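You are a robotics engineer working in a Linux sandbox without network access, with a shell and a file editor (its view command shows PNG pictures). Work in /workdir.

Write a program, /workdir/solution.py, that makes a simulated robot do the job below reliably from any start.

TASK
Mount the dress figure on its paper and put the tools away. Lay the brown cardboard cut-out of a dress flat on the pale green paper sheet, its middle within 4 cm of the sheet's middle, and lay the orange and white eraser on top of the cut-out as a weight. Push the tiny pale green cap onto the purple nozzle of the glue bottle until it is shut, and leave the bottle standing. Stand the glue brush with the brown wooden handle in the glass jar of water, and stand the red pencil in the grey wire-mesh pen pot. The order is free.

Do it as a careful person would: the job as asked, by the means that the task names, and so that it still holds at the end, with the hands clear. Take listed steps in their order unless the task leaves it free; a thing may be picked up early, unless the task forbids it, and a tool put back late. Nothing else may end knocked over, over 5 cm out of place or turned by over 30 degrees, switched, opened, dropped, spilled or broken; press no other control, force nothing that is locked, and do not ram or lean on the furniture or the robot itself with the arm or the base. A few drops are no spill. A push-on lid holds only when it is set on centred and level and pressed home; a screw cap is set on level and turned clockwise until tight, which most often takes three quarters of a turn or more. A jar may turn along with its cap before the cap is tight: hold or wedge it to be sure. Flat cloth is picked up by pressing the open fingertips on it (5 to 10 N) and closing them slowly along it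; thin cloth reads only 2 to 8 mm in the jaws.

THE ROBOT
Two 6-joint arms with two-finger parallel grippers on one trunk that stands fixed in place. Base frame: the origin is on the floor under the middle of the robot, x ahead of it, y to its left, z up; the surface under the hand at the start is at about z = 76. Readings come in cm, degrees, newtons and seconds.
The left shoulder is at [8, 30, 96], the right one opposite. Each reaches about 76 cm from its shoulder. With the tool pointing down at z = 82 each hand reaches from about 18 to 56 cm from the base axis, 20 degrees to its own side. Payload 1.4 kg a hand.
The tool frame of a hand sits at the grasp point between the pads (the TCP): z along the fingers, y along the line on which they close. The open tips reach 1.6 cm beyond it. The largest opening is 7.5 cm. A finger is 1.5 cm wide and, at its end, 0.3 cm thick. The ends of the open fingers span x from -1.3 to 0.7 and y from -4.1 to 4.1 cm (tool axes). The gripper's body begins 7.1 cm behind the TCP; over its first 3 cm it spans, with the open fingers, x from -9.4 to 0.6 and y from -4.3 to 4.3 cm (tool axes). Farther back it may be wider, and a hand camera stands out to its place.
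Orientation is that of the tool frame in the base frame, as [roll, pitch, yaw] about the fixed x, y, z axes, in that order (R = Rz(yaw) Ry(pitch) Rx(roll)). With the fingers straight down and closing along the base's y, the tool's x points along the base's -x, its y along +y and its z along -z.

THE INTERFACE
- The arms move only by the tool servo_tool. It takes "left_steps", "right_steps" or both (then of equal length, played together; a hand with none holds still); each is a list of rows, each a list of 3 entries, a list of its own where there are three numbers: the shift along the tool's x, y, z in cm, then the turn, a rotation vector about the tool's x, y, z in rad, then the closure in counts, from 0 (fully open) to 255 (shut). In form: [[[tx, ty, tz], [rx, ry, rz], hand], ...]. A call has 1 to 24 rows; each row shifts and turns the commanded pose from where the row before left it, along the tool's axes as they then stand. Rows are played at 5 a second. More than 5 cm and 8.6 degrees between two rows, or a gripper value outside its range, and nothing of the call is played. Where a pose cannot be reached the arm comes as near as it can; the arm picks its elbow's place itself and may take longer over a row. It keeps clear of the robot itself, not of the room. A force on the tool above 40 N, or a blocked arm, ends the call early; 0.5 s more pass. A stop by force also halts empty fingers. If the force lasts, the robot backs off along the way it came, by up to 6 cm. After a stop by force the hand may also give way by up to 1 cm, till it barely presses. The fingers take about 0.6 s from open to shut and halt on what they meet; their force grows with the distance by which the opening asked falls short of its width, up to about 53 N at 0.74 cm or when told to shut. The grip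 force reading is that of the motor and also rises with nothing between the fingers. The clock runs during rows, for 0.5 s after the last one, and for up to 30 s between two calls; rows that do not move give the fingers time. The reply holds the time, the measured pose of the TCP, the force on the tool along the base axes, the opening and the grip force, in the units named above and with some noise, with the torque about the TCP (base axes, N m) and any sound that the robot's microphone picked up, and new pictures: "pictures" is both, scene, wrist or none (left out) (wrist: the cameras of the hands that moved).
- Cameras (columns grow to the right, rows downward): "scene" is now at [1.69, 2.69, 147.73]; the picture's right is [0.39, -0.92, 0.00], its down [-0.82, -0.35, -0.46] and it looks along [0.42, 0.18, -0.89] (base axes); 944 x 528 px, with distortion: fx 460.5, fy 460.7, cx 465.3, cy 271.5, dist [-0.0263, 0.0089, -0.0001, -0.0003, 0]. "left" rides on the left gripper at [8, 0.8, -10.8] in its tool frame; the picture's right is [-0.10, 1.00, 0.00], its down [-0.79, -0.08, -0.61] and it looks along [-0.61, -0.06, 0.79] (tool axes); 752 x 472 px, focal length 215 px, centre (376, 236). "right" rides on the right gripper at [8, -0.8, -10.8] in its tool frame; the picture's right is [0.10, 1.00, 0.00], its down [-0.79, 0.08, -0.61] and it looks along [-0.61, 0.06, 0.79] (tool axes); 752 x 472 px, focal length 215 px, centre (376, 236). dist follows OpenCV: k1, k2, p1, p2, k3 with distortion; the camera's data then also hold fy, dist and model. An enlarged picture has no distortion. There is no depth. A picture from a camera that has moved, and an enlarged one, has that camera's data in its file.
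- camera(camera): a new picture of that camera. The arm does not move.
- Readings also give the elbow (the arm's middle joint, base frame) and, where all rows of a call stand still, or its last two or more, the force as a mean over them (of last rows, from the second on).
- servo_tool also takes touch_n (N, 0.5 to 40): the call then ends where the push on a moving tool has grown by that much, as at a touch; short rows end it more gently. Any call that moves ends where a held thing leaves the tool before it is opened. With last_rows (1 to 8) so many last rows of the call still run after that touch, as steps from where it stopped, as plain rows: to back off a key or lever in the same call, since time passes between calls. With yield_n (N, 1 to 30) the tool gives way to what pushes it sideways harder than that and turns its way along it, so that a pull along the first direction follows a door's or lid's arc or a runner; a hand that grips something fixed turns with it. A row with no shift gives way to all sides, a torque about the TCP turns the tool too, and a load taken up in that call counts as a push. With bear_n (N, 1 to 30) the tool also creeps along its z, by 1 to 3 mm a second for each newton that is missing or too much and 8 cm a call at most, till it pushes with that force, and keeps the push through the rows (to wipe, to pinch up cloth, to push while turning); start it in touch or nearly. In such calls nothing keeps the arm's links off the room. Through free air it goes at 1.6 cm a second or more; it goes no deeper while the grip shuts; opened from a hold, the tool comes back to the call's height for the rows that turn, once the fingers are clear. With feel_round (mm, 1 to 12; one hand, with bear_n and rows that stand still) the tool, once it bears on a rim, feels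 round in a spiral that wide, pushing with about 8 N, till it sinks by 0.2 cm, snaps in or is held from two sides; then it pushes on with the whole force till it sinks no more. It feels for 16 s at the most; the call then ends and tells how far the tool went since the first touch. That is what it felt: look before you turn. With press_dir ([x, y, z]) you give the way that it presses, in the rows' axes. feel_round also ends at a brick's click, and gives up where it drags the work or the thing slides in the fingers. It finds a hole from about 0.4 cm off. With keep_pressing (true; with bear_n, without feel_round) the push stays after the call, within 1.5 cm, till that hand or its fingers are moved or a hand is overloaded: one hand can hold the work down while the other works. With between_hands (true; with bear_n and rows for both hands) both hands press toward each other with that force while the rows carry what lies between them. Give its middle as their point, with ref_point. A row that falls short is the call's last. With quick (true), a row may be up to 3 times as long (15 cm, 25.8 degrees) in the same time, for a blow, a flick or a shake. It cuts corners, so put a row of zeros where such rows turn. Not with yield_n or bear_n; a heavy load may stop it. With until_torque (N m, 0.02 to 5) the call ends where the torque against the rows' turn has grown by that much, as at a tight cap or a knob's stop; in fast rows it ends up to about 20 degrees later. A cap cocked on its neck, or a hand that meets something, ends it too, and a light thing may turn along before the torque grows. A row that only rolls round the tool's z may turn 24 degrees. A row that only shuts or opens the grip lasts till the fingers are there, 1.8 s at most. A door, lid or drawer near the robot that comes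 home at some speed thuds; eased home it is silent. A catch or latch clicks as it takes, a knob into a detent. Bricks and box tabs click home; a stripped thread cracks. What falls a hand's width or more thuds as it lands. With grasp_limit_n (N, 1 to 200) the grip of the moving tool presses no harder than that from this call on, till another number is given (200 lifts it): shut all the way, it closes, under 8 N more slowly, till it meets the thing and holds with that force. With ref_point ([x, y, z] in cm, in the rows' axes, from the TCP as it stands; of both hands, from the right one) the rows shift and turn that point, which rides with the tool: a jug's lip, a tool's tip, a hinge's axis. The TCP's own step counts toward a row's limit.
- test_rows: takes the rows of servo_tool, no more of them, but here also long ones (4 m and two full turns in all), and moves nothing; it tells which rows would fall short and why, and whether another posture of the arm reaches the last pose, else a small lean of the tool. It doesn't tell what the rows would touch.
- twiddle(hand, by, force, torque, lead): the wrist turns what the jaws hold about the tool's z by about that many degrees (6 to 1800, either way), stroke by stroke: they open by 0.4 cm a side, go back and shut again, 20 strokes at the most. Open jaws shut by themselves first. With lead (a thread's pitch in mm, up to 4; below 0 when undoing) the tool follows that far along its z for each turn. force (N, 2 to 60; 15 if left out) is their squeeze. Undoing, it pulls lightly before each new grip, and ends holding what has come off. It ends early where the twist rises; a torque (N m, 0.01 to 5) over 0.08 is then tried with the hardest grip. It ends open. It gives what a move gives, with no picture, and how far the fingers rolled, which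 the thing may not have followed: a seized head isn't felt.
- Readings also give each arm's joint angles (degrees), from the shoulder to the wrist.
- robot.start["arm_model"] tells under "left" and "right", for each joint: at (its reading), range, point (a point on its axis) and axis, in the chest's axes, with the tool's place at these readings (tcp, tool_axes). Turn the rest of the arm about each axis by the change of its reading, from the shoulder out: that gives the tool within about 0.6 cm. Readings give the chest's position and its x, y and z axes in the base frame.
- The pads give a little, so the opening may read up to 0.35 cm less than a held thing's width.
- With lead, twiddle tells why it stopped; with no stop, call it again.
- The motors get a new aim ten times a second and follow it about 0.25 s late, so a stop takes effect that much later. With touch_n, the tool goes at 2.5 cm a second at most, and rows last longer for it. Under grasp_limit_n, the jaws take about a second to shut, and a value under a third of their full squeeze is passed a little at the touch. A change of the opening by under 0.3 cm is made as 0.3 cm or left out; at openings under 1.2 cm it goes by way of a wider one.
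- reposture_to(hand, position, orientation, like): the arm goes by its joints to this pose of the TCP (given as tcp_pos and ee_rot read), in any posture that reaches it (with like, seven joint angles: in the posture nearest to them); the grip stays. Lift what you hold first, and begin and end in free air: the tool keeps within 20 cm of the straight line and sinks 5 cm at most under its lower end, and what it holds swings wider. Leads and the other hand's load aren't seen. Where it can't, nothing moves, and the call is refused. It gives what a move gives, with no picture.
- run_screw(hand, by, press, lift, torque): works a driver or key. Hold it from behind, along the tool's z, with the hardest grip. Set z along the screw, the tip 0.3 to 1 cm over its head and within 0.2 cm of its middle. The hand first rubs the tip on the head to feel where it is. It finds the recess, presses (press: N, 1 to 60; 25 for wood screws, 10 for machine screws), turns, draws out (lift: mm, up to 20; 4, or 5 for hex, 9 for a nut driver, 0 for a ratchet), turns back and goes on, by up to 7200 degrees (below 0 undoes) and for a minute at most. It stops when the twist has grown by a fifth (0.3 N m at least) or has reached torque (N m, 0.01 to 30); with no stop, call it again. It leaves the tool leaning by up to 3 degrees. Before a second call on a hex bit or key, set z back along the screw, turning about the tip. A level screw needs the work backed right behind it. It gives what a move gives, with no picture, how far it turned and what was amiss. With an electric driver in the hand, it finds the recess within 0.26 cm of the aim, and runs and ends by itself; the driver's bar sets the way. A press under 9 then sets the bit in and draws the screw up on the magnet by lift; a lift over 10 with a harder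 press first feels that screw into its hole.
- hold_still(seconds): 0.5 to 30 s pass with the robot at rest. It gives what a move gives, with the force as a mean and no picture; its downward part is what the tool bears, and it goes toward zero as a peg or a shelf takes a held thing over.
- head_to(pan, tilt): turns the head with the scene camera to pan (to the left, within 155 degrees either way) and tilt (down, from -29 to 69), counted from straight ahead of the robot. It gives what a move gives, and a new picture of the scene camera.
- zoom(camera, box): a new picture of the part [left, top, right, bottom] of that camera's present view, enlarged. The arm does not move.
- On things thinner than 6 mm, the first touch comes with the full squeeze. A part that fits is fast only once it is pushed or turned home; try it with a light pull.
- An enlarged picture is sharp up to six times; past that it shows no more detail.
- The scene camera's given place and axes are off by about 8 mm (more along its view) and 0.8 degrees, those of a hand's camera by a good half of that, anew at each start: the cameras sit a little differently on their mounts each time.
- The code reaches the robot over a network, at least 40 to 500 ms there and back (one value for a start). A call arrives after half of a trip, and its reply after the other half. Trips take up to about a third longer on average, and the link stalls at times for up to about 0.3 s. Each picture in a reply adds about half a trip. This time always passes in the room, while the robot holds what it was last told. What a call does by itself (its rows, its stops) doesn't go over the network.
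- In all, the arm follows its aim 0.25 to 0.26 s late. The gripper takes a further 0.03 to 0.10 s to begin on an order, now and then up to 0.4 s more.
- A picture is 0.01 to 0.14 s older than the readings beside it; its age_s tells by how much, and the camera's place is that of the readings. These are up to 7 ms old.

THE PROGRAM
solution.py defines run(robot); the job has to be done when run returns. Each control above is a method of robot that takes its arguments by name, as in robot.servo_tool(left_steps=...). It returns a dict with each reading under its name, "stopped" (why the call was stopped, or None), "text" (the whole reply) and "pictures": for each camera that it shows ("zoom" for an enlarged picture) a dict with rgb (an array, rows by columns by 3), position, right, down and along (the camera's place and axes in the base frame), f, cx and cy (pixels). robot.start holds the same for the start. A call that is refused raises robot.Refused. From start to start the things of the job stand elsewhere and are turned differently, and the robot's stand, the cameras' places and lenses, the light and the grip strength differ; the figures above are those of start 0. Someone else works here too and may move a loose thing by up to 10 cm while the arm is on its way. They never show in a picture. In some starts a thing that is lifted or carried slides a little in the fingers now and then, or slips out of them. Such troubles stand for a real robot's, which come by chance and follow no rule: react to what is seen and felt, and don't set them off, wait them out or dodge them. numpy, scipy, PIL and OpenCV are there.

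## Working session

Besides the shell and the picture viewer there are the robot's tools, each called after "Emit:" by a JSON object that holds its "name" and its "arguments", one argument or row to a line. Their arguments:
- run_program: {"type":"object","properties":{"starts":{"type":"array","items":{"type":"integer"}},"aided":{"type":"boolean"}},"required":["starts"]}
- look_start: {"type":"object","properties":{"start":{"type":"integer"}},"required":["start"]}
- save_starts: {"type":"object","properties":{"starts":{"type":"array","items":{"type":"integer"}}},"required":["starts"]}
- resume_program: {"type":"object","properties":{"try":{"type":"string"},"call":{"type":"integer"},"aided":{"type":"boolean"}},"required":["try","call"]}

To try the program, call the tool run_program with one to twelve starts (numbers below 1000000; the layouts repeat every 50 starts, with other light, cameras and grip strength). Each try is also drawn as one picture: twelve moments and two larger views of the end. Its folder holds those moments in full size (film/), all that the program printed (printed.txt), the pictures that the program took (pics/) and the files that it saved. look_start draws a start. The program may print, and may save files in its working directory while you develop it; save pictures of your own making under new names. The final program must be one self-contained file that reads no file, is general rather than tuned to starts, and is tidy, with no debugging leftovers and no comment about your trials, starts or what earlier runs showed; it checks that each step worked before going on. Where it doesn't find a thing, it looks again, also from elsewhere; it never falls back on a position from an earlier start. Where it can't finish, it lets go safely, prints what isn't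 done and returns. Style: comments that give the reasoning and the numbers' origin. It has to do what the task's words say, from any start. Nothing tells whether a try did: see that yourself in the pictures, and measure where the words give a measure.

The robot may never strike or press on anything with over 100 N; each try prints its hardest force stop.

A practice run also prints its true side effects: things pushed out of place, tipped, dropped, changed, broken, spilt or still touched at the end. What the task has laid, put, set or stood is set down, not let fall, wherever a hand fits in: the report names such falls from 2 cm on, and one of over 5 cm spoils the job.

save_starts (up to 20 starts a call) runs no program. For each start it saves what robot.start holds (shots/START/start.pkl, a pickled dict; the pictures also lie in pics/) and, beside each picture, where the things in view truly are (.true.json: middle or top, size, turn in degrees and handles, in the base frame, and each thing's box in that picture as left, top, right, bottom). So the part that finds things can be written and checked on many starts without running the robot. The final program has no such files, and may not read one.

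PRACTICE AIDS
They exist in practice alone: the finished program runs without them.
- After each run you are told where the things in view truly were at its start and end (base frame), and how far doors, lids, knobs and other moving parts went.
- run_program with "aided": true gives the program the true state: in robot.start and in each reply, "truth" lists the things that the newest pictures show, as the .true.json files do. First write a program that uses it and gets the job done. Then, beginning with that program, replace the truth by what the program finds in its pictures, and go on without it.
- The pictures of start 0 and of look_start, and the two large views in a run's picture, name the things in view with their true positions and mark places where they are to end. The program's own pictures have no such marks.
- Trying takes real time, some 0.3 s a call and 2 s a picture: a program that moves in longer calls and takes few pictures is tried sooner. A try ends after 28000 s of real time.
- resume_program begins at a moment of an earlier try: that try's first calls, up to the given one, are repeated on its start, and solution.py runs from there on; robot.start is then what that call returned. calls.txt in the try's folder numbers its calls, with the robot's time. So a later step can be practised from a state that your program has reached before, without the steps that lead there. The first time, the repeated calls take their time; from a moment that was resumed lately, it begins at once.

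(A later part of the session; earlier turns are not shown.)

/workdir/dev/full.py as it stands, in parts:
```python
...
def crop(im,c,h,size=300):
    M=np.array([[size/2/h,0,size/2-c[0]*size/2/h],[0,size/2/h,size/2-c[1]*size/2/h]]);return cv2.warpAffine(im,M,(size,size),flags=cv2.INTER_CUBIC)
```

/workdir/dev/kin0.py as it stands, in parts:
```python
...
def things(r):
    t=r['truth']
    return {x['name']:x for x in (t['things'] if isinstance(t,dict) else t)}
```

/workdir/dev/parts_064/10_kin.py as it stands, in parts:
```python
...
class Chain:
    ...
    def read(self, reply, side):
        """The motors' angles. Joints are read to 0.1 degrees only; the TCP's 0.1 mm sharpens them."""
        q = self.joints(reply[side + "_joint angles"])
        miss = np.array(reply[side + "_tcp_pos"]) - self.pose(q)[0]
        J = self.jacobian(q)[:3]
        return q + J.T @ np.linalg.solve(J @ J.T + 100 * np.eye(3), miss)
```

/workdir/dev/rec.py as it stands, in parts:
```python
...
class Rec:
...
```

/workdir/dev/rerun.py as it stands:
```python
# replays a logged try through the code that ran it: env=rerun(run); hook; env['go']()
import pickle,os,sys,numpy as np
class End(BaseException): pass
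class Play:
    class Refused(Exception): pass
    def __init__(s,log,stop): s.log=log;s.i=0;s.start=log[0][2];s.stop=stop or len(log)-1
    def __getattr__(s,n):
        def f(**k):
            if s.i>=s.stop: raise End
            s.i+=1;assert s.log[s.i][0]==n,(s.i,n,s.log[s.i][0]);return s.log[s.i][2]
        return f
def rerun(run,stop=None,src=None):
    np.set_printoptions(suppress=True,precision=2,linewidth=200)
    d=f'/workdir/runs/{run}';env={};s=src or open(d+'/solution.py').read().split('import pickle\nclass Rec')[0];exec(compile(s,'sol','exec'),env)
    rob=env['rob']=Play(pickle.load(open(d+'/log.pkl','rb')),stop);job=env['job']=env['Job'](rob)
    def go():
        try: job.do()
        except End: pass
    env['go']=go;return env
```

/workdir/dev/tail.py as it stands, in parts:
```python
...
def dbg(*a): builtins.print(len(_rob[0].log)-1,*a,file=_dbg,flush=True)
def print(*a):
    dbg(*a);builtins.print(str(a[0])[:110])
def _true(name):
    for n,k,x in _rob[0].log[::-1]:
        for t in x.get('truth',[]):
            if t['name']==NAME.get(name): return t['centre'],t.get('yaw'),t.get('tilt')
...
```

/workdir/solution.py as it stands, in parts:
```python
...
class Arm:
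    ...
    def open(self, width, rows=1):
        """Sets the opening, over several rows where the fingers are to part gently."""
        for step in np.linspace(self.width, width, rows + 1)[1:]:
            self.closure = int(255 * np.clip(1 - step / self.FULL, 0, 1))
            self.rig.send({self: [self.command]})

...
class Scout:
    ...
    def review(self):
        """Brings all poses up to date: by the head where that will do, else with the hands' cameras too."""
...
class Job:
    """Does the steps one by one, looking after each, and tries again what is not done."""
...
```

```bash
cd /workdir; cat dev/build.sh dev/rec.py; cat dev/tail.py; cat dev/ed.py; cat dev/lay.py; sed -n 1,40p dev/t_plan.py
```

```text
#!/bin/bash
cd /workdir; cat dev/parts/*.py dev/rec.py dev/tail.py > solution.py; python3 -c "import ast;ast.parse(open('solution.py').read())"
import pickle
class Rec:
    def __init__(s,r): s.r=r;s.start=r.start;s.log=[];s.Refused=r.Refused;s.f=open('log.pkl','wb');s.f.write(b']');s.add('start',{},r.start)
    def add(s,n,k,o):
        s.f.write(pickle.dumps((n,k,o),3)[:-1]+b'a.');s.f.flush();s.f.seek(-1,1);s.log.append((n,k,{'truth':o.get('truth',[])}))
    def __getattr__(s,n):
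        def f(**k):
            o=getattr(s.r,n)(**k);s.add(n,k,o);return o
        return f

import time,builtins,traceback
NAME={'sheet':'green paper sheet','cut-out':'cardboard dress cut-out','eraser':'eraser','pencil':'pencil','brush':'glue brush','cap':'glue bottle cap','bottle':'glue bottle','jar':'brush water jar','pot':'pen pot'}
_dbg=open('debug.txt','w');_rob=[]
def dbg(*a): builtins.print(len(_rob[0].log)-1,*a,file=_dbg,flush=True)
def print(*a):
    dbg(*a);builtins.print(str(a[0])[:110])
def _true(name):
    for n,k,x in _rob[0].log[::-1]:
        for t in x.get('truth',[]):
            if t['name']==NAME.get(name): return t['centre'],t.get('yaw'),t.get('tilt')
def _wrap(owner,name,after):
    f=getattr(owner,name) if owner else globals()[name]
    def g(*a,**k):
        r=f(*a,**k)
        try: after(r,*a)
        except Exception as e: dbg('dbgerr',name,e)
        return r
    setattr(owner,name,g) if owner else globals().__setitem__(name,g)
_last=[0]
_wrap(None,'best_fit',lambda r,*a:_last.append(f'{r[0]:.2f}/{r[1]:.2f} {r[2]}'))
def _spot(r,s,t,v,*a):
    dbg('   spot',t.name+'*'*(t.shape is not t.shapes[0]),'hand' if len(v)==1 and v[0].arm else len(v),r,*_last[1:],_true(t.name));del _last[1:]
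_wrap(Scout,'spot',_spot)
_wrap(Scout,'remains',lambda r,s,t,arm:dbg('   remains',t.name,round(float(r),2)))
def _slid(r,s,t,arm,h):
    if not t.shape.stick: return
    p,R=arm.pose;c=_true(t.name);n=r or h
    dbg('  SLID' if r else '  noslid',t.name,f'obsc {Space(arm,[],arm.width).obscurity(arm.q,h):.2f}',c and p+R@n.p-c[0],r and (r.p-h.p,round(float(np.degrees(rotvec(r.R@h.R.T))[1]))))
_wrap(Scout,'slid',_slid)
for _c in (CapBottle,StandIn): _wrap(_c,'set_down',lambda r,s,arm,tool:r or dbg('  NOT DOWN',s.thing.name,arm.pose[0]-tool.p))
_wrap(Scout,'measure',lambda r,s,t,arm:dbg('  measure',t.name,r))
_wrap(Step,'plan',lambda r,s,a:dbg(' plan',type(s).__name__,s.thing.name,round(float(r[0]),1),r[1] and r[1].side))
_wrap(None,'plan_rake',lambda r,s,*a:dbg(' drag',s.thing.name,round(float(r[0]),1),r[1] and r[1].side,r[1] and np.diff(tool_at(s.thing.pose,r[2]).p[[0,-1]],axis=0)))
_wrap(Arm,'lift_off',lambda r,s:dbg('  lift_off',s.pose[0]))
_wrap(Scout,'make_way',lambda r,s,sp,*a:dbg('  make_way',sp.arm.pose[0]))
def _held(tag):
    def f(r,job,step,*a):
        _,arm,hold=job.held;p,R=arm.pose
        dbg(tag,step.thing.name,arm.side[0],f'tilt{np.degrees(np.arccos(-R[2,2])):.0f} w{arm.width}','bel',p+R@hold.p,'true',_true(step.thing.name),'tgt',step.target and (step.target.p,_true(step.target.name)))
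    return f
_wrap(Job,'pick',_held('lifted'));_wrap(Job,'bring',_held('over'))
def run(robot):
    np.set_printoptions(suppress=True,precision=2,linewidth=200)
    robot=Rec(robot);_rob.append(robot)
    try: Job(robot).do()
    except Exception: builtins.print(traceback.format_exc()[-600:]);dbg(traceback.format_exc())
    import resource;dbg('peak MB',resource.getrusage(resource.RUSAGE_SELF).ru_maxrss>>10)
def sub(f,a,b,n=1):
    s=open('/workdir/dev/parts/'+f).read();assert s.count(a)>=1,(f,a);open('/workdir/dev/parts/'+f,'w').write(s.replace(a,b) if n==0 else s.replace(a,b,n))
def between(f,a,b,new):
    s=open('/workdir/dev/parts/'+f).read();i=s.index(a);j=s.index(b,i) if b else len(s);open('/workdir/dev/parts/'+f,'w').write(s[:i]+new+s[j:])
import json,glob,pickle,os,sys
names=['cardboard dress cut-out','green paper sheet','eraser','glue bottle','glue bottle cap','glue brush','brush water jar','pencil','pen pot']
def truth(s):
    out={};oth=[]
    for c in ['scene','left','right']:
        for t in json.load(open(f'/workdir/shots/{s}/pics/000_{c}.true.json'))['things']:
            if t['name'] in names: out.setdefault(t['name'],t)
            elif not any(o['centre']==t['centre'] for o in oth): oth.append(t)
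    return out,oth
if __name__=='__main__':
  for s in range(20):
    o,oth=truth(s)
    st=pickle.load(open(f'/workdir/shots/{s}/start.pkl','rb'))
    print(s,st['head pan, tilt'],st['chest position'],' | '.join(f"{n.split()[-1][:4]} {o[n]['centre'][0]:.0f},{o[n]['centre'][1]:.0f},{o[n].get('yaw',0):.0f}" if n in o else n+' ?' for n in names), o['eraser']['foot_top_z'][0])
exec(open('/workdir/dev/replay.py').read())
sys.path.insert(0,'/workdir/dev');from lay import truth
NAME={'sheet':'green paper sheet','cut-out':'cardboard dress cut-out','eraser':'eraser','pencil':'pencil','brush':'glue brush','cap':'glue bottle cap','bottle':'glue bottle','jar':'brush water jar','pot':'pen pot'}
def world(s,W=None):
    T=truth(s)[0];W=W or {n:Thing(n) for n in NAME}
    for n in NAME:
        t=T.get(NAME[n]);w=W[n]
        if t is None: continue
        y=rad(t.get('yaw',0)+(90 if n=='cut-out' else 0));c=np.array(t['centre'],float)
        if n=='sheet':
            C=np.array(t['corners']);c=C.mean(0);e=max([C[1]-C[0],C[2]-C[1]],key=norm);y=np.arctan2(e[1],e[0])
        w.p=np.r_[(c+heading(np.array(y))*{'eraser':-1.15,'pencil':.4}.get(n,0))[:2],76+w.shape.level];w.R=turn(2,y)@w.shape.rest
    return W
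STAT=[]
if __name__=='__main__':
  for s in ([int(a) for a in sys.argv[1:]] or range(50)):
    job=Job(Fake(pickle.load(open(f'/workdir/shots/{s}/start.pkl','rb'))));W=world(s,{t.name:t for t in job.things});o=[];t0=time.time()
    def room():
        x,y=np.meshgrid(np.arange(0,100,.5),np.arange(-80,80,.5));P=np.stack([x,y,0*x+76],-1);bare=x>17
        for t in job.things:
            if t.p is None: continue
            L=np.abs((P-t.p)@(t.R@t.shape.rest.T));E=np.abs(np.vstack([e.points for e in t.shape.edges])@t.shape.rest.T).max(0)+1
            bare&=~((L[...,0]<E[0])&(L[...,1]<E[1]))
        for q in truth(s)[1]: bare&=norm((P-q['centre'])[...,:2])>6
        d=np.float32(.5*ndimage.distance_transform_edt(bare));return lambda p:sample(d,2*(p[...,:2]+[0,80]))
    job.scout.room=room
    def drag(t,arm,holds):
        P=tool_at(t.pose,holds);tip=P.p+1.6*P.R[:,:,2];sh=(tip[-1]-tip[0])*[1,1,0];sh-=1.2*unit(sh);Q=arm.chain.solve(P.p,P.R)
        o.append(f'RAKE {t.name} b{norm((tip[0]-t.p)[:2]):.1f} {arm.side[0]} {sh[:2].round()} t{np.degrees(np.arccos(-P.R[0,2,2])):.0f}>{np.degrees(np.arccos(-P.R[-1,2,2])):.0f} e{np.degrees(Q[0,2]):.0f} g{Space(arm,[x for x in job.things if x is not t],0).gaps(Q)[0].min():.1f}');t.p=t.p+sh
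    def pick(step,arm,hold): job.held=step,arm,hold
    def put(step):
        _,arm,hold=job.held;tool=step.release(arm,hold);c=step.plan([arm])[0];t=step.thing
        if c>3 or isinstance(step,SetAside) or len(sys.argv)>1: o.append(f"{type(step).__name__[:5]} {t.name} {arm.side[0]} {c:.1f} t{np.degrees(np.arccos(-tool_at(t.pose,hold).R[2,2])):.0f}>{np.degrees(np.arccos(-tool.R[2,2])):.0f}")
        if isinstance(step,StandIn):
            sp=job.carrying();Q=arm.chain.solve(tool.p+step.rise*UP,tool.R);ob=sp.obscurity(Q,hold)
            if ob>Scout.DIM:
                arm.travel=lambda sp_,q,*a:o.append(f'vis {t.name} {ob:.2f}>{sp.obscurity(q,hold):.2f} {np.degrees(q-Q).round()}');job.scout.make_way(sp,Q,lambda q:sp.obscurity(q,hold))
        try:
            sp=job.carrying();g=tool_at(t.pose,hold);Q0=arm.chain.solve(g.p+np.outer([HOVER,1.5],UP),g.R);G=sp.gaps(Q0)[0];q0=Q0[int(G[0]<min(.8,G[1]-.3))];way=sp.route(q0,arm.chain.solve(tool.p+step.rise*UP,tool.R));W_=np.vstack([q0,way]);G,L=sp.gaps(np.linspace(W_[:-1],W_[1:],30))
            if t.shape.flat and step.target:
```

```bash
cd /workdir; sh dev/build.sh; cat >> solution.py <<'E'
def run(robot):
    np.set_printoptions(suppress=True,precision=2,linewidth=200)
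    robot=Rec(robot);_rob.append(robot)
    job=Job(robot);job.scout.review()
    for t in job.things: dbg('FINAL',t.name,t.shape is t.shapes[0],t.p,_true(t.name))
    c=job.things[-1];builtins.print('cap',c.shape is c.shapes[0],c.p)
E
```

```text
(no output)
```

Emit:
{"name": "run_program", "arguments": {
  "starts": [569,519,469,419,369,319,562,512],
  "aided": true
}}

```text
start 569: the program ran to its end; ended at 40 s after 21 calls; force stops 0; side effects: none; picture: runs/066_start569/film.png
truly, at the start (base frame, cm): cardboard dress cut-out middle [55.7, -18.2, 76.2], turned 175.0 degrees; green paper sheet middle [39.0, -12.0, 76.2], its own corners [[28.1, 2.6, 76.1], [28.9, -27.0, 77.0], [49.9, -26.3, 77.4], [49.1, 3.1, 76.1]], 100% lying open; eraser middle [75.9, -17.8, 76.6], turned 111.0 degrees; glue bottle middle [36.1, 9.0, 82.4], turned -140.0 degrees; glue brush middle [41.8, 36.4, 76.6], turned 117.0 degrees; brush water jar middle [59.7, 3.2, 80.4], turned -74.0 degrees; pencil middle [45.2, 19.5, 76.4], turned -179.0 degrees; pen pot middle [70.9, 10.5, 80.9], turned -146.0 degrees; glue bottle cap middle [43.0, 10.0, 77.1], turned -90.0 degrees; cardboard base middle [39.9, 59.8, 76.5], turned 0.0 degrees; masking tape roll middle [70.0, 35.0, 76.9], turned -90.0 degrees; rolled paper rose middle [62.0, -53.5, 76.6], turned -90.0 degrees; rolled paper rose middle [66.5, -57.5, 76.6], turned -90.0 degrees; lake photo middle [61.5, 61.5, 76.1], its own corners [[56.3, 64.1, 76.0], [57.1, 57.7, 76.0], [66.7, 58.9, 76.0], [65.9, 65.3, 76.0]], 100% lying open; wooden star middle [76.0, -52.2, 76.2], turned -80.0 degrees; photo frame middle [82.6, 26.6, 76.5], turned -90.0 degrees
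truly, at the end (base frame, cm): cardboard dress cut-out middle [55.7, -18.2, 76.2], turned 175.0 degrees; green paper sheet middle [39.0, -12.0, 76.2], its own corners [[28.1, 2.6, 76.1], [28.9, -27.0, 77.0], [49.9, -26.3, 77.4], [49.1, 3.1, 76.1]], 100% lying open; eraser middle [75.9, -17.8, 76.6], turned 111.0 degrees; glue bottle middle [36.1, 9.0, 82.4], turned -140.0 degrees; glue brush middle [41.8, 36.4, 76.6], turned 117.0 degrees; brush water jar middle [59.7, 3.2, 80.4], turned -74.0 degrees; pencil middle [45.2, 19.5, 76.4], turned -179.0 degrees; pen pot middle [70.9, 10.5, 80.9], turned -146.0 degrees; cardboard base middle [39.9, 59.8, 76.5], turned 0.0 degrees
cap True [43.08  9.34 76.  ]

start 519: the program ran to its end; ended at 40 s after 21 calls; force stops 0; side effects: none; picture: runs/066_start519/film.png
truly, at the start (base frame, cm): cardboard dress cut-out middle [55.7, -18.2, 76.2], turned 175.0 degrees; green paper sheet middle [39.0, -12.0, 76.2], its own corners [[28.1, 2.6, 76.1], [28.9, -27.0, 77.0], [49.9, -26.3, 77.4], [49.1, 3.1, 76.1]], 100% lying open; eraser middle [75.9, -17.8, 76.6], turned 111.0 degrees; glue bottle middle [36.1, 9.0, 82.4], turned -140.0 degrees; glue brush middle [41.8, 36.4, 76.6], turned 117.0 degrees; brush water jar middle [59.7, 3.2, 80.4], turned -74.0 degrees; pencil middle [45.2, 19.5, 76.4], turned -179.0 degrees; pen pot middle [70.9, 10.5, 80.9], turned -146.0 degrees; glue bottle cap middle [43.0, 10.0, 77.1], turned -90.0 degrees; cardboard base middle [39.9, 59.8, 76.5], turned 0.0 degrees; masking tape roll middle [70.0, 35.0, 76.9], turned -90.0 degrees; rolled paper rose middle [62.0, -53.5, 76.6], turned -90.0 degrees; rolled paper rose middle [66.5, -57.5, 76.6], turned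 -90.0 degrees; lake photo middle [61.5, 61.5, 76.1], its own corners [[56.3, 64.1, 76.0], [57.1, 57.7, 76.0], [66.7, 58.9, 76.0], [65.9, 65.3, 76.0]], 100% lying open; wooden star middle [76.0, -52.2, 76.2], turned -80.0 degrees; photo frame middle [82.6, 26.6, 76.5], turned -90.0 degrees
truly, at the end (base frame, cm): cardboard dress cut-out middle [55.7, -18.2, 76.2], turned 175.0 degrees; green paper sheet middle [39.0, -12.0, 76.2], its own corners [[28.1, 2.6, 76.1], [28.9, -27.0, 77.0], [49.9, -26.3, 77.4], [49.1, 3.1, 76.1]], 100% lying open; eraser middle [75.9, -17.8, 76.6], turned 111.0 degrees; glue bottle middle [36.1, 9.0, 82.4], turned -140.0 degrees; glue brush middle [41.8, 36.4, 76.6], turned 117.0 degrees; brush water jar middle [59.7, 3.2, 80.4], turned -74.0 degrees; pencil middle [45.2, 19.5, 76.4], turned -179.0 degrees; pen pot middle [70.9, 10.5, 80.9], turned -146.0 degrees; cardboard base middle [39.9, 59.8, 76.5], turned 0.0 degrees
cap True [43.23  9.72 76.  ]

start 469: the program ran to its end; ended at 39 s after 21 calls; force stops 0; side effects: none; picture: runs/066_start469/film.png
truly, at the start (base frame, cm): cardboard dress cut-out middle [55.7, -18.2, 76.2], turned 175.0 degrees; green paper sheet middle [39.0, -12.0, 76.2], its own corners [[28.1, 2.6, 76.1], [28.9, -27.0, 77.0], [49.9, -26.3, 77.4], [49.1, 3.1, 76.1]], 100% lying open; eraser middle [75.9, -17.8, 76.6], turned 111.0 degrees; glue bottle middle [36.1, 9.0, 82.4], turned -140.0 degrees; glue brush middle [41.8, 36.4, 76.6], turned 117.0 degrees; brush water jar middle [59.7, 3.2, 80.4], turned -74.0 degrees; pencil middle [45.2, 19.5, 76.4], turned -179.0 degrees; pen pot middle [70.9, 10.5, 80.9], turned -146.0 degrees; glue bottle cap middle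 [43.0, 10.0, 77.1], turned -90.0 degrees; cardboard base middle [39.9, 59.8, 76.5], turned 0.0 degrees; masking tape roll middle [70.0, 35.0, 76.9], turned -90.0 degrees; rolled paper rose middle [62.0, -53.5, 76.6], turned -90.0 degrees; rolled paper rose middle [68.5, -52.5, 76.6], turned -90.0 degrees; rolled paper rose middle [66.5, -57.5, 76.6], turned -90.0 degrees; lake photo middle [61.5, 61.5, 76.1], its own corners [[56.3, 64.1, 76.0], [57.1, 57.7, 76.0], [66.7, 58.9, 76.0], [65.9, 65.3, 76.0]], 100% lying open; wooden star middle [76.0, -52.2, 76.2], turned -80.0 degrees
truly, at the end (base frame, cm): cardboard dress cut-out middle [55.7, -18.2, 76.2], turned 175.0 degrees; green paper sheet middle [39.0, -12.0, 76.2], its own corners [[28.1, 2.6, 76.1], [28.9, -27.0, 77.0], [49.9, -26.3, 77.4], [49.1, 3.1, 76.1]], 100% lying open; eraser middle [75.9, -17.8, 76.6], turned 111.0 degrees; glue bottle middle [36.1, 9.0, 82.4], turned -140.0 degrees; glue brush middle [41.8, 36.4, 76.6], turned 117.0 degrees; brush water jar middle [59.7, 3.2, 80.4], turned -74.0 degrees; pencil middle [45.2, 19.5, 76.4], turned -179.0 degrees; pen pot middle [70.9, 10.5, 80.9], turned -146.0 degrees; cardboard base middle [39.9, 59.8, 76.5], turned 0.0 degrees
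cap True [43.1   9.59 76.  ]

start 419: the program ran to its end; ended at 42 s after 21 calls; force stops 0; side effects: none; picture: runs/066_start419/film.png
truly, at the start (base frame, cm): cardboard dress cut-out middle [55.7, -18.2, 76.2], turned 175.0 degrees; green paper sheet middle [39.0, -12.0, 76.2], its own corners [[28.1, 2.6, 76.1], [28.9, -27.0, 77.0], [49.9, -26.3, 77.4], [49.1, 3.1, 76.1]], 100% lying open; eraser middle [75.9, -17.8, 76.6], turned 111.0 degrees; glue bottle middle [36.1, 9.0, 82.4], turned -140.0 degrees; glue brush middle [41.8, 36.4, 76.6], turned 117.0 degrees; brush water jar middle [59.7, 3.2, 80.4], turned -74.0 degrees; pencil middle [45.2, 19.5, 76.4], turned -179.0 degrees; pen pot middle [70.9, 10.5, 80.9], turned -146.0 degrees; glue bottle cap middle [43.0, 10.0, 77.1], turned -90.0 degrees; cardboard base middle [39.9, 59.8, 76.5], turned 0.0 degrees; masking tape roll middle [70.0, 35.0, 76.9], turned -90.0 degrees; rolled paper rose middle [62.0, -53.5, 76.6], turned -90.0 degrees; rolled paper rose middle [68.5, -52.5, 76.6], turned -90.0 degrees; rolled paper rose middle [66.5, -57.5, 76.6], turned -90.0 degrees; lake photo middle [61.5, 61.5, 76.1], its own corners [[56.3, 64.1, 76.0], [57.1, 57.7, 76.0], [66.7, 58.9, 76.0], [65.9, 65.3, 76.0]], 100% lying open; wooden star middle [76.0, -52.2, 76.2], turned -80.0 degrees
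truly, at the end (base frame, cm): cardboard dress cut-out middle [55.7, -18.2, 76.2], turned 175.0 degrees; green paper sheet middle [39.0, -12.0, 76.2], its own corners [[28.1, 2.6, 76.1], [28.9, -27.0, 77.0], [49.9, -26.3, 77.4], [49.1, 3.1, 76.1]], 100% lying open; eraser middle [75.9, -17.8, 76.6], turned 111.0 degrees; glue bottle middle [36.1, 9.0, 82.4], turned -140.0 degrees; glue brush middle [41.8, 36.4, 76.6], turned 117.0 degrees; brush water jar middle [59.7, 3.2, 80.4], turned -74.0 degrees; pencil middle [45.2, 19.5, 76.4], turned -179.0 degrees; pen pot middle [70.9, 10.5, 80.9], turned -146.0 degrees; cardboard base middle [39.9, 59.8, 76.5], turned 0.0 degrees
cap True [43.34  9.46 76.  ]

start 369: the program ran to its end; ended at 40 s after 21 calls; force stops 0; side effects: none; picture: runs/066_start369/film.png
truly, at the start (base frame, cm): cardboard dress cut-out middle [55.7, -18.2, 76.2], turned 175.0 degrees; green paper sheet middle [39.0, -12.0, 76.2], its own corners [[28.1, 2.6, 76.1], [28.9, -27.0, 77.0], [49.9, -26.3, 77.4], [49.1, 3.1, 76.1]], 100% lying open; eraser middle [75.9, -17.8, 76.6], turned 111.0 degrees; glue bottle middle [36.1, 9.0, 82.4], turned -140.0 degrees; glue brush middle [41.8, 36.4, 76.6], turned 117.0 degrees; brush water jar middle [59.7, 3.2, 80.4], turned -74.0 degrees; pencil middle [45.2, 19.5, 76.4], turned -179.0 degrees; pen pot middle [70.9, 10.5, 80.9], turned -146.0 degrees; glue bottle cap middle [43.0, 10.0, 77.1], turned -90.0 degrees; cardboard base middle [39.9, 59.8, 76.5], turned 0.0 degrees; masking tape roll middle [70.0, 35.0, 76.9], turned -90.0 degrees; rolled paper rose middle [62.0, -53.5, 76.6], turned -90.0 degrees; rolled paper rose middle [68.5, -52.5, 76.6], turned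 -90.0 degrees; rolled paper rose middle [66.5, -57.5, 76.6], turned -90.0 degrees; lake photo middle [61.5, 61.5, 76.1], its own corners [[56.3, 64.1, 76.0], [57.1, 57.7, 76.0], [66.7, 58.9, 76.0], [65.9, 65.3, 76.0]], 100% lying open; wooden star middle [76.0, -52.2, 76.2], turned -80.0 degrees
truly, at the end (base frame, cm): cardboard dress cut-out middle [55.7, -18.2, 76.2], turned 175.0 degrees; green paper sheet middle [39.0, -12.0, 76.2], its own corners [[28.1, 2.6, 76.1], [28.9, -27.0, 77.0], [49.9, -26.3, 77.4], [49.1, 3.1, 76.1]], 100% lying open; eraser middle [75.9, -17.8, 76.6], turned 111.0 degrees; glue bottle middle [36.1, 9.0, 82.4], turned -140.0 degrees; glue brush middle [41.8, 36.4, 76.6], turned 117.0 degrees; brush water jar middle [59.7, 3.2, 80.4], turned -74.0 degrees; pencil middle [45.2, 19.5, 76.4], turned -179.0 degrees; pen pot middle [70.9, 10.5, 80.9], turned -146.0 degrees; cardboard base middle [39.9, 59.8, 76.5], turned 0.0 degrees
cap True [43.29  9.38 76.  ]

start 319: the program ran to its end; ended at 49 s after 21 calls; force stops 0; side effects: none; picture: runs/066_start319/film.png
truly, at the start (base frame, cm): cardboard dress cut-out middle [55.7, -18.2, 76.2], turned 175.0 degrees; green paper sheet middle [39.0, -12.0, 76.2], its own corners [[28.1, 2.6, 76.1], [28.9, -27.0, 77.0], [49.9, -26.3, 77.4], [49.1, 3.1, 76.1]], 100% lying open; eraser middle [75.9, -17.8, 76.6], turned 111.0 degrees; glue bottle middle [36.1, 9.0, 82.4], turned -140.0 degrees; glue brush middle [41.8, 36.4, 76.6], turned 117.0 degrees; brush water jar middle [59.7, 3.2, 80.4], turned -74.0 degrees; pencil middle [45.2, 19.5, 76.4], turned -179.0 degrees; pen pot middle [70.9, 10.5, 80.9], turned -146.0 degrees; glue bottle cap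 middle [43.0, 10.0, 77.1], turned -90.0 degrees; cardboard base middle [39.9, 59.8, 76.5], turned 0.0 degrees; masking tape roll middle [70.0, 35.0, 76.9], turned -90.0 degrees; rolled paper rose middle [62.0, -53.5, 76.6], turned -90.0 degrees; rolled paper rose middle [66.5, -57.5, 76.6], turned -90.0 degrees; lake photo middle [61.5, 61.5, 76.1], its own corners [[56.3, 64.1, 76.0], [57.1, 57.7, 76.0], [66.7, 58.9, 76.0], [65.9, 65.3, 76.0]], 100% lying open; wooden star middle [76.0, -52.2, 76.2], turned -80.0 degrees; photo frame middle [82.6, 26.6, 76.5], turned -90.0 degrees
truly, at the end (base frame, cm): cardboard dress cut-out middle [55.7, -18.2, 76.2], turned 175.0 degrees; green paper sheet middle [39.0, -12.0, 76.2], its own corners [[28.1, 2.6, 76.1], [28.9, -27.0, 77.0], [49.9, -26.3, 77.4], [49.1, 3.1, 76.1]], 100% lying open; eraser middle [75.9, -17.8, 76.6], turned 111.0 degrees; glue bottle middle [36.1, 9.0, 82.4], turned -140.0 degrees; glue brush middle [41.8, 36.4, 76.6], turned 117.0 degrees; brush water jar middle [59.7, 3.2, 80.4], turned -74.0 degrees; pencil middle [45.2, 19.5, 76.4], turned -179.0 degrees; pen pot middle [70.9, 10.5, 80.9], turned -146.0 degrees; cardboard base middle [39.9, 59.8, 76.5], turned 0.0 degrees
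cap True [43.1   9.44 76.  ]

start 562: the program ran to its end; ended at 40 s after 21 calls; force stops 0; side effects: none; picture: runs/066_start562/film.png
truly, at the start (base frame, cm): cardboard dress cut-out middle [52.6, -26.5, 76.2], turned 3.0 degrees; green paper sheet middle [34.0, -17.0, 76.2], its own corners [[23.1, -2.4, 76.1], [23.9, -32.0, 77.0], [44.9, -31.3, 77.4], [44.1, -1.9, 76.1]], 100% lying open; eraser middle [61.9, -21.3, 76.6], turned 126.0 degrees; glue bottle middle [32.2, 7.9, 82.4], turned 126.0 degrees; glue brush middle [54.4, 35.0, 76.6], turned 71.0 degrees; brush water jar middle [56.7, 1.3, 80.4], turned 100.0 degrees; pencil middle [38.4, 22.2, 76.4], turned 46.0 degrees; pen pot middle [69.1, 0.5, 80.9], turned -68.0 degrees; cardboard base middle [34.9, 54.8, 76.5], turned 0.0 degrees; glue bottle cap middle [38.0, 5.0, 77.1], turned -90.0 degrees; masking tape roll middle [65.0, 30.0, 76.9], turned -90.0 degrees; lake photo middle [56.5, 56.5, 76.1], its own corners [[51.3, 59.1, 76.0], [52.1, 52.7, 76.0], [61.7, 53.9, 76.0], [60.9, 60.3, 76.0]], 100% lying open; rolled paper rose middle [57.0, -58.5, 76.6], turned -90.0 degrees; rolled paper rose middle [63.5, -57.5, 76.6], turned -90.0 degrees; cardboard strut middle [70.0, 51.0, 76.2], turned -102.0 degrees; rolled paper rose middle [61.5, -62.5, 76.6], turned -90.0 degrees
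truly, at the end (base frame, cm): cardboard dress cut-out middle [52.6, -26.5, 76.2], turned 3.0 degrees; green paper sheet middle [34.0, -17.0, 76.2], its own corners [[23.1, -2.4, 76.1], [23.9, -32.0, 77.0], [44.9, -31.3, 77.4], [44.1, -1.9, 76.1]], 100% lying open; eraser middle [61.9, -21.3, 76.6], turned 126.0 degrees; glue bottle middle [32.2, 7.9, 82.4], turned 126.0 degrees; glue brush middle [54.4, 35.0, 76.6], turned 71.0 degrees; brush water jar middle [56.7, 1.3, 80.4], turned 100.0 degrees; pencil middle [38.4, 22.2, 76.4], turned 46.0 degrees; pen pot middle [69.1, 0.5, 80.9], turned -68.0 degrees; cardboard base middle [34.9, 54.8, 76.5], turned 0.0 degrees
cap True [37.89  5.56 76.  ]

start 512: the program ran to its end; ended at 37 s after 21 calls; force stops 0; side effects: none; picture: runs/066_start512/film.png
truly, at the start (base frame, cm): cardboard dress cut-out middle [52.6, -26.5, 76.2], turned 3.0 degrees; green paper sheet middle [34.0, -17.0, 76.2], its own corners [[23.1, -2.4, 76.1], [23.9, -32.0, 77.0], [44.9, -31.3, 77.4], [44.1, -1.9, 76.1]], 100% lying open; eraser middle [61.9, -21.3, 76.6], turned 126.0 degrees; glue bottle middle [32.2, 7.9, 82.4], turned 126.0 degrees; glue brush middle [54.4, 35.0, 76.6], turned 71.0 degrees; brush water jar middle [56.7, 1.3, 80.4], turned 100.0 degrees; pencil middle [38.4, 22.2, 76.4], turned 46.0 degrees; pen pot middle [69.1, 0.5, 80.9], turned -68.0 degrees; cardboard base middle [34.9, 54.8, 76.5], turned 0.0 degrees; glue bottle cap middle [38.0, 5.0, 77.1], turned -90.0 degrees; masking tape roll middle [65.0, 30.0, 76.9], turned -90.0 degrees; lake photo middle [56.5, 56.5, 76.1], its own corners [[51.3, 59.1, 76.0], [52.1, 52.7, 76.0], [61.7, 53.9, 76.0], [60.9, 60.3, 76.0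]], 100% lying open; rolled paper rose middle [57.0, -58.5, 76.6], turned -90.0 degrees; rolled paper rose middle [63.5, -57.5, 76.6], turned -90.0 degrees; cardboard strut middle [70.0, 51.0, 76.2], turned -102.0 degrees; rolled paper rose middle [61.5, -62.5, 76.6], turned -90.0 degrees
truly, at the end (base frame, cm): cardboard dress cut-out middle [52.6, -26.5, 76.2], turned 3.0 degrees; green paper sheet middle [34.0, -17.0, 76.2], its own corners [[23.1, -2.4, 76.1], [23.9, -32.0, 77.0], [44.9, -31.3, 77.4], [44.1, -1.9, 76.1]], 100% lying open; eraser middle [61.9, -21.3, 76.6], turned 126.0 degrees; glue bottle middle [32.2, 7.9, 82.4], turned 126.0 degrees; glue brush middle [54.4, 35.0, 76.6], turned 71.0 degrees; brush water jar middle [56.7, 1.3, 80.4], turned 100.0 degrees; pencil middle [38.4, 22.2, 76.4], turned 46.0 degrees; pen pot middle [69.1, 0.5, 80.9], turned -68.0 degrees; cardboard base middle [34.9, 54.8, 76.5], turned 0.0 degrees
cap True [38.07  5.44 76.  ]
```

```bash
cd /workdir; cp dev/final_064.py solution.py; grep -H "spot cap" runs/066_*/debug.txt
```

```text
runs/066_start319/debug.txt:21    spot cap 11 True 0.88/0.80 [43.1   9.44 76.  ] 0.71/0.53 [89.49 25.81 76.75] ([43.0, 10.0, 77.1], -90.0, 0)
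runs/066_start369/debug.txt:21    spot cap 11 True 0.91/0.77 [43.29  9.38 76.  ] 0.75/0.58 [89.92 26.33 76.75] ([43.0, 10.0, 77.1], -90.0, 0)
runs/066_start419/debug.txt:21    spot cap 11 False 0.52/0.38 [87.59 30.25 76.  ] 0.71/0.57 [76.47 28.49 76.75] ([43.0, 10.0, 77.1], -90.0, 0)
runs/066_start419/debug.txt:21    spot cap 11 True 0.90/0.78 [43.34  9.46 76.  ] 0.71/0.57 [76.44 28.39 76.75] ([43.0, 10.0, 77.1], -90.0, 0)
runs/066_start469/debug.txt:21    spot cap 11 True 0.87/0.77 [43.1   9.59 76.  ] 0.72/0.58 [89.32 23.44 76.75] ([43.0, 10.0, 77.1], -90.0, 0)
runs/066_start512/debug.txt:21    spot cap 11 True 0.91/0.75 [38.07  5.44 76.  ] 0.74/0.56 [84.05 24.74 76.75] ([38.0, 5.0, 77.1], -90.0, 0)
runs/066_start519/debug.txt:21    spot cap 11 True 0.91/0.76 [43.23  9.72 76.  ] 0.73/0.53 [76.7  29.05 76.75] ([43.0, 10.0, 77.1], -90.0, 0)
runs/066_start562/debug.txt:21    spot cap 11 True 0.94/0.81 [37.89  5.56 76.  ] 0.74/0.60 [83.86 21.77 76.75] ([38.0, 5.0, 77.1], -90.0, 0)
runs/066_start569/debug.txt:21    spot cap 11 False 0.53/0.38 [87.61 29.91 76.  ] 0.72/0.54 [89.39 25.09 76.75] ([43.0, 10.0, 77.1], -90.0, 0)
runs/066_start569/debug.txt:21    spot cap 11 True 0.90/0.75 [43.08  9.34 76.  ] 0.70/0.57 [89.24 23.14 76.75] ([43.0, 10.0, 77.1], -90.0, 0)
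```

```bash
cd /workdir; python3 -c "
from PIL import Image;import numpy as np,os
for n in sorted(os.listdir('runs/066_start569/pics')):
    if n.endswith('png') and os.path.exists('runs/065_start569/pics/'+n):
        a,b=[np.array(Image.open(f'runs/{r}_start569/pics/'+n),float) for r in ('065','066')];print(n,np.abs(a-b).mean().round(2))
ims=[Image.open('runs/065_start569/pics/'+n+'_scene.png').crop((330,120,530,340)).resize((600,660),Image.BICUBIC) for n in ('023','053','103')]
W=Image.new('RGB',(1800,660))
for i,im in enumerate(ims): W.paste(im,(600*i,0))
W.save('dev/m569.png')
"; cat runs/066_start569/debug.txt
```

```text
000_left.png 0.0
000_right.png 0.0
000_scene.png 0.0
003_left.png 3.82
004_right.png 2.36
007_left.png 3.02
008_right.png 4.76
012_left.png 6.53
013_right.png 4.01
015_left.png 1.25
016_right.png 3.78
019_left.png 6.26
020_right.png 1.7
023_scene.png 4.26
21    spot bottle 11 True 0.71/0.50 [36.5   8.32 76.  ] ([36.1, 9.0, 82.4], -140.0, 0)
21    spot pot 11 True 0.83/0.77 [71.17  9.45 76.  ] ([70.9, 10.5, 80.9], -146.0, 0)
21    spot jar 11 True 0.59/0.47 [59.75  2.32 76.  ] ([59.7, 3.2, 80.4], -74.0, 0)
21    spot sheet 11 True 0.89/0.87 [ 38.84 -12.69  76.  ] ([39.0, -12.0, 76.2], None, None)
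21    spot cut-out 11 True 0.95/0.90 [ 55.51 -19.21  76.  ] ([55.7, -18.2, 76.2], 175.0, 0)
21    spot eraser 11 True 0.96/0.87 [ 76.02 -19.98  76.6 ] ([75.9, -17.8, 76.6], 111.0, 0)
21    spot pencil 11 True 1.00/0.96 [45.03 18.88 76.4 ] ([45.2, 19.5, 76.4], -179.0, 0)
21    spot brush 11 True 0.96/0.90 [42.25 35.91 76.6 ] ([41.8, 36.4, 76.6], 117.0, 1)
21    spot cap 11 False 0.53/0.38 [87.61 29.91 76.  ] 0.72/0.54 [89.39 25.09 76.75] ([43.0, 10.0, 77.1], -90.0, 0)
21    spot cap 11 True 0.90/0.75 [43.08  9.34 76.  ] 0.70/0.57 [89.24 23.14 76.75] ([43.0, 10.0, 77.1], -90.0, 0)
21 FINAL bottle True [36.5   8.32 76.  ] ([36.1, 9.0, 82.4], -140.0, 0)
21 FINAL pot True [71.17  9.45 76.  ] ([70.9, 10.5, 80.9], -146.0, 0)
21 FINAL jar True [59.75  2.32 76.  ] ([59.7, 3.2, 80.4], -74.0, 0)
21 FINAL sheet True [ 38.84 -12.69  76.  ] ([39.0, -12.0, 76.2], None, None)
21 FINAL cut-out True [ 55.51 -19.21  76.  ] ([55.7, -18.2, 76.2], 175.0, 0)
21 FINAL eraser True [ 76.02 -19.98  76.6 ] ([75.9, -17.8, 76.6], 111.0, 0)
21 FINAL pencil True [45.03 18.88 76.4 ] ([45.2, 19.5, 76.4], -179.0, 0)
21 FINAL brush True [42.25 35.91 76.6 ] ([41.8, 36.4, 76.6], 117.0, 1)
21 FINAL cap True [43.08  9.34 76.  ] ([43.0, 10.0, 77.1], -90.0, 0)
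```

View /workdir/dev/m569.png

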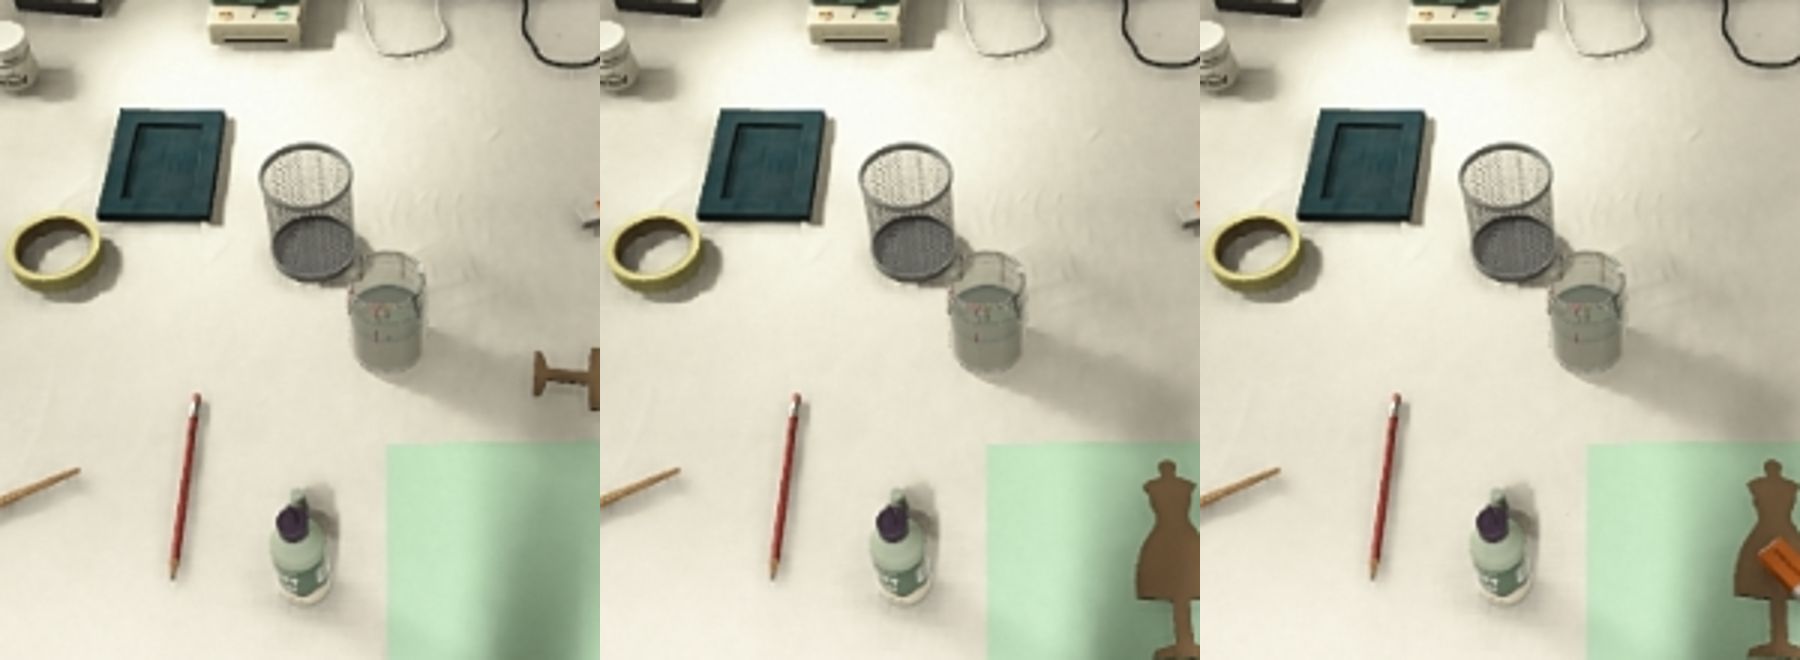

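```bash
cd /workdir; cat > dev/t_569.py <<'E'
exec(open('/workdir/dev/rerun.py').read())
from PIL import Image;import glob,time
src=''.join(open(f).read() for f in sorted(glob.glob('/workdir/dev/parts/*.py')))
env=rerun('066_start569',src=src);log=env['rob'].log
names=sorted(n for n in os.listdir('/workdir/runs/065_start569/pics') if n.endswith('png') and '000'<n[:3]<='023')
k=0
for n,a,r in log[1:]:
    for c,p in r.get('pictures',{}).items():
        assert c in names[k],(c,names[k]);p['rgb']=np.array(Image.open('/workdir/runs/065_start569/pics/'+names[k]).convert('RGB'));k+=1
bf=env['best_fit']
def g(*a):
    r=bf(*a);print(f'   fit {r[0]:.3f} {r[1]:.2f}',r[2]);return r
env['best_fit']=g
job=env['job'];t=time.time()
try: job.scout.review()
except End: print('end')
c=job.things[-1];print(c.p,c.shape is c.shapes[0],time.time()-t)
E
python3 dev/t_569.py; cat dev/t_false.py
```

```text
   fit 0.720 0.46 [36.62  8.4  76.  ]
   fit 0.825 0.77 [71.57  9.52 76.  ]
   fit 0.597 0.52 [60.15  2.37 76.  ]
   fit 0.879 0.87 [ 38.94 -12.78  76.  ]
   fit 0.948 0.90 [ 55.74 -19.17  76.  ]
   fit 0.961 0.89 [ 76.45 -19.98  76.6 ]
   fit 0.999 0.95 [45.25 18.97 76.4 ]
   fit 0.949 0.90 [42.34 36.09 76.6 ]
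   fit 0.406 0.28 [41.45  7.69 76.  ]
   fit 0.723 0.53 [89.9  25.64 76.75]
   fit 0.895 0.76 [43.27  9.42 76.  ]
   fit 0.625 0.50 [89.67 20.84 76.75]
[43.27  9.42 76.  ] True 12.9884774684906
# true and best false scores of each shape in the first survey of aided runs
exec(open('/workdir/dev/t_plan.py').read().split("if __name__")[0])
import multiprocessing as mp
cv2.setNumThreads(1)
def survey(run):
    log=pickle.load(open(run+'/log.pkl','rb'));rig=Rig(Fake(log[0][2]));hand=[]
    for n,k,r in log[1:]:
        if 'left_tcp_pos' in r: rig.note(r)
        for c,pic in r.get('pictures',{}).items():
            arm={a.side:a for a in rig.arms}.get(c);v=rig.view(pic,arm)
            if arm: hand.append(v)
            else:
                rig.calibration.set_reference(v,camera_pose(pic));rig.calibration.fit(hand);return rig,[v]+hand
def one(run):
    rig,views=survey(run);W=world(int(run.split('start')[1])%50);o=[]
    for n in sys.argv[2].split(','):
        shape=SHAPES[n];t=W[n.split()[-1]];g=[(p,R,shape.slides) for v in views for p,R in shape.search(v,*Scout.AREA)]
        near=[x for x in g if norm((x[0]-t.p)[:2])<3];far=[x for x in g if norm((x[0]-t.p)[:2])>max(3,shape.reach)]
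        a=best_fit(shape,views,near,None) if near else (0,0);b=best_fit(shape,views,far,None) if far else (0,0,np.zeros(3))
        o.append(f'{n} {a[0]:.2f}/{a[1]:.2f} x {b[0]:.2f}/{b[1]:.2f} {b[2][:2].round().astype(int)}')
    return run[14:]+' '+' | '.join(o)
if __name__=='__main__':
    runs=sorted(r for p in sys.argv[1].split(',') for r in glob.glob(f'/workdir/runs/{p}*'))
    with mp.Pool(2) as P:
        for l in P.imap(one,runs): print(l,flush=True)
```

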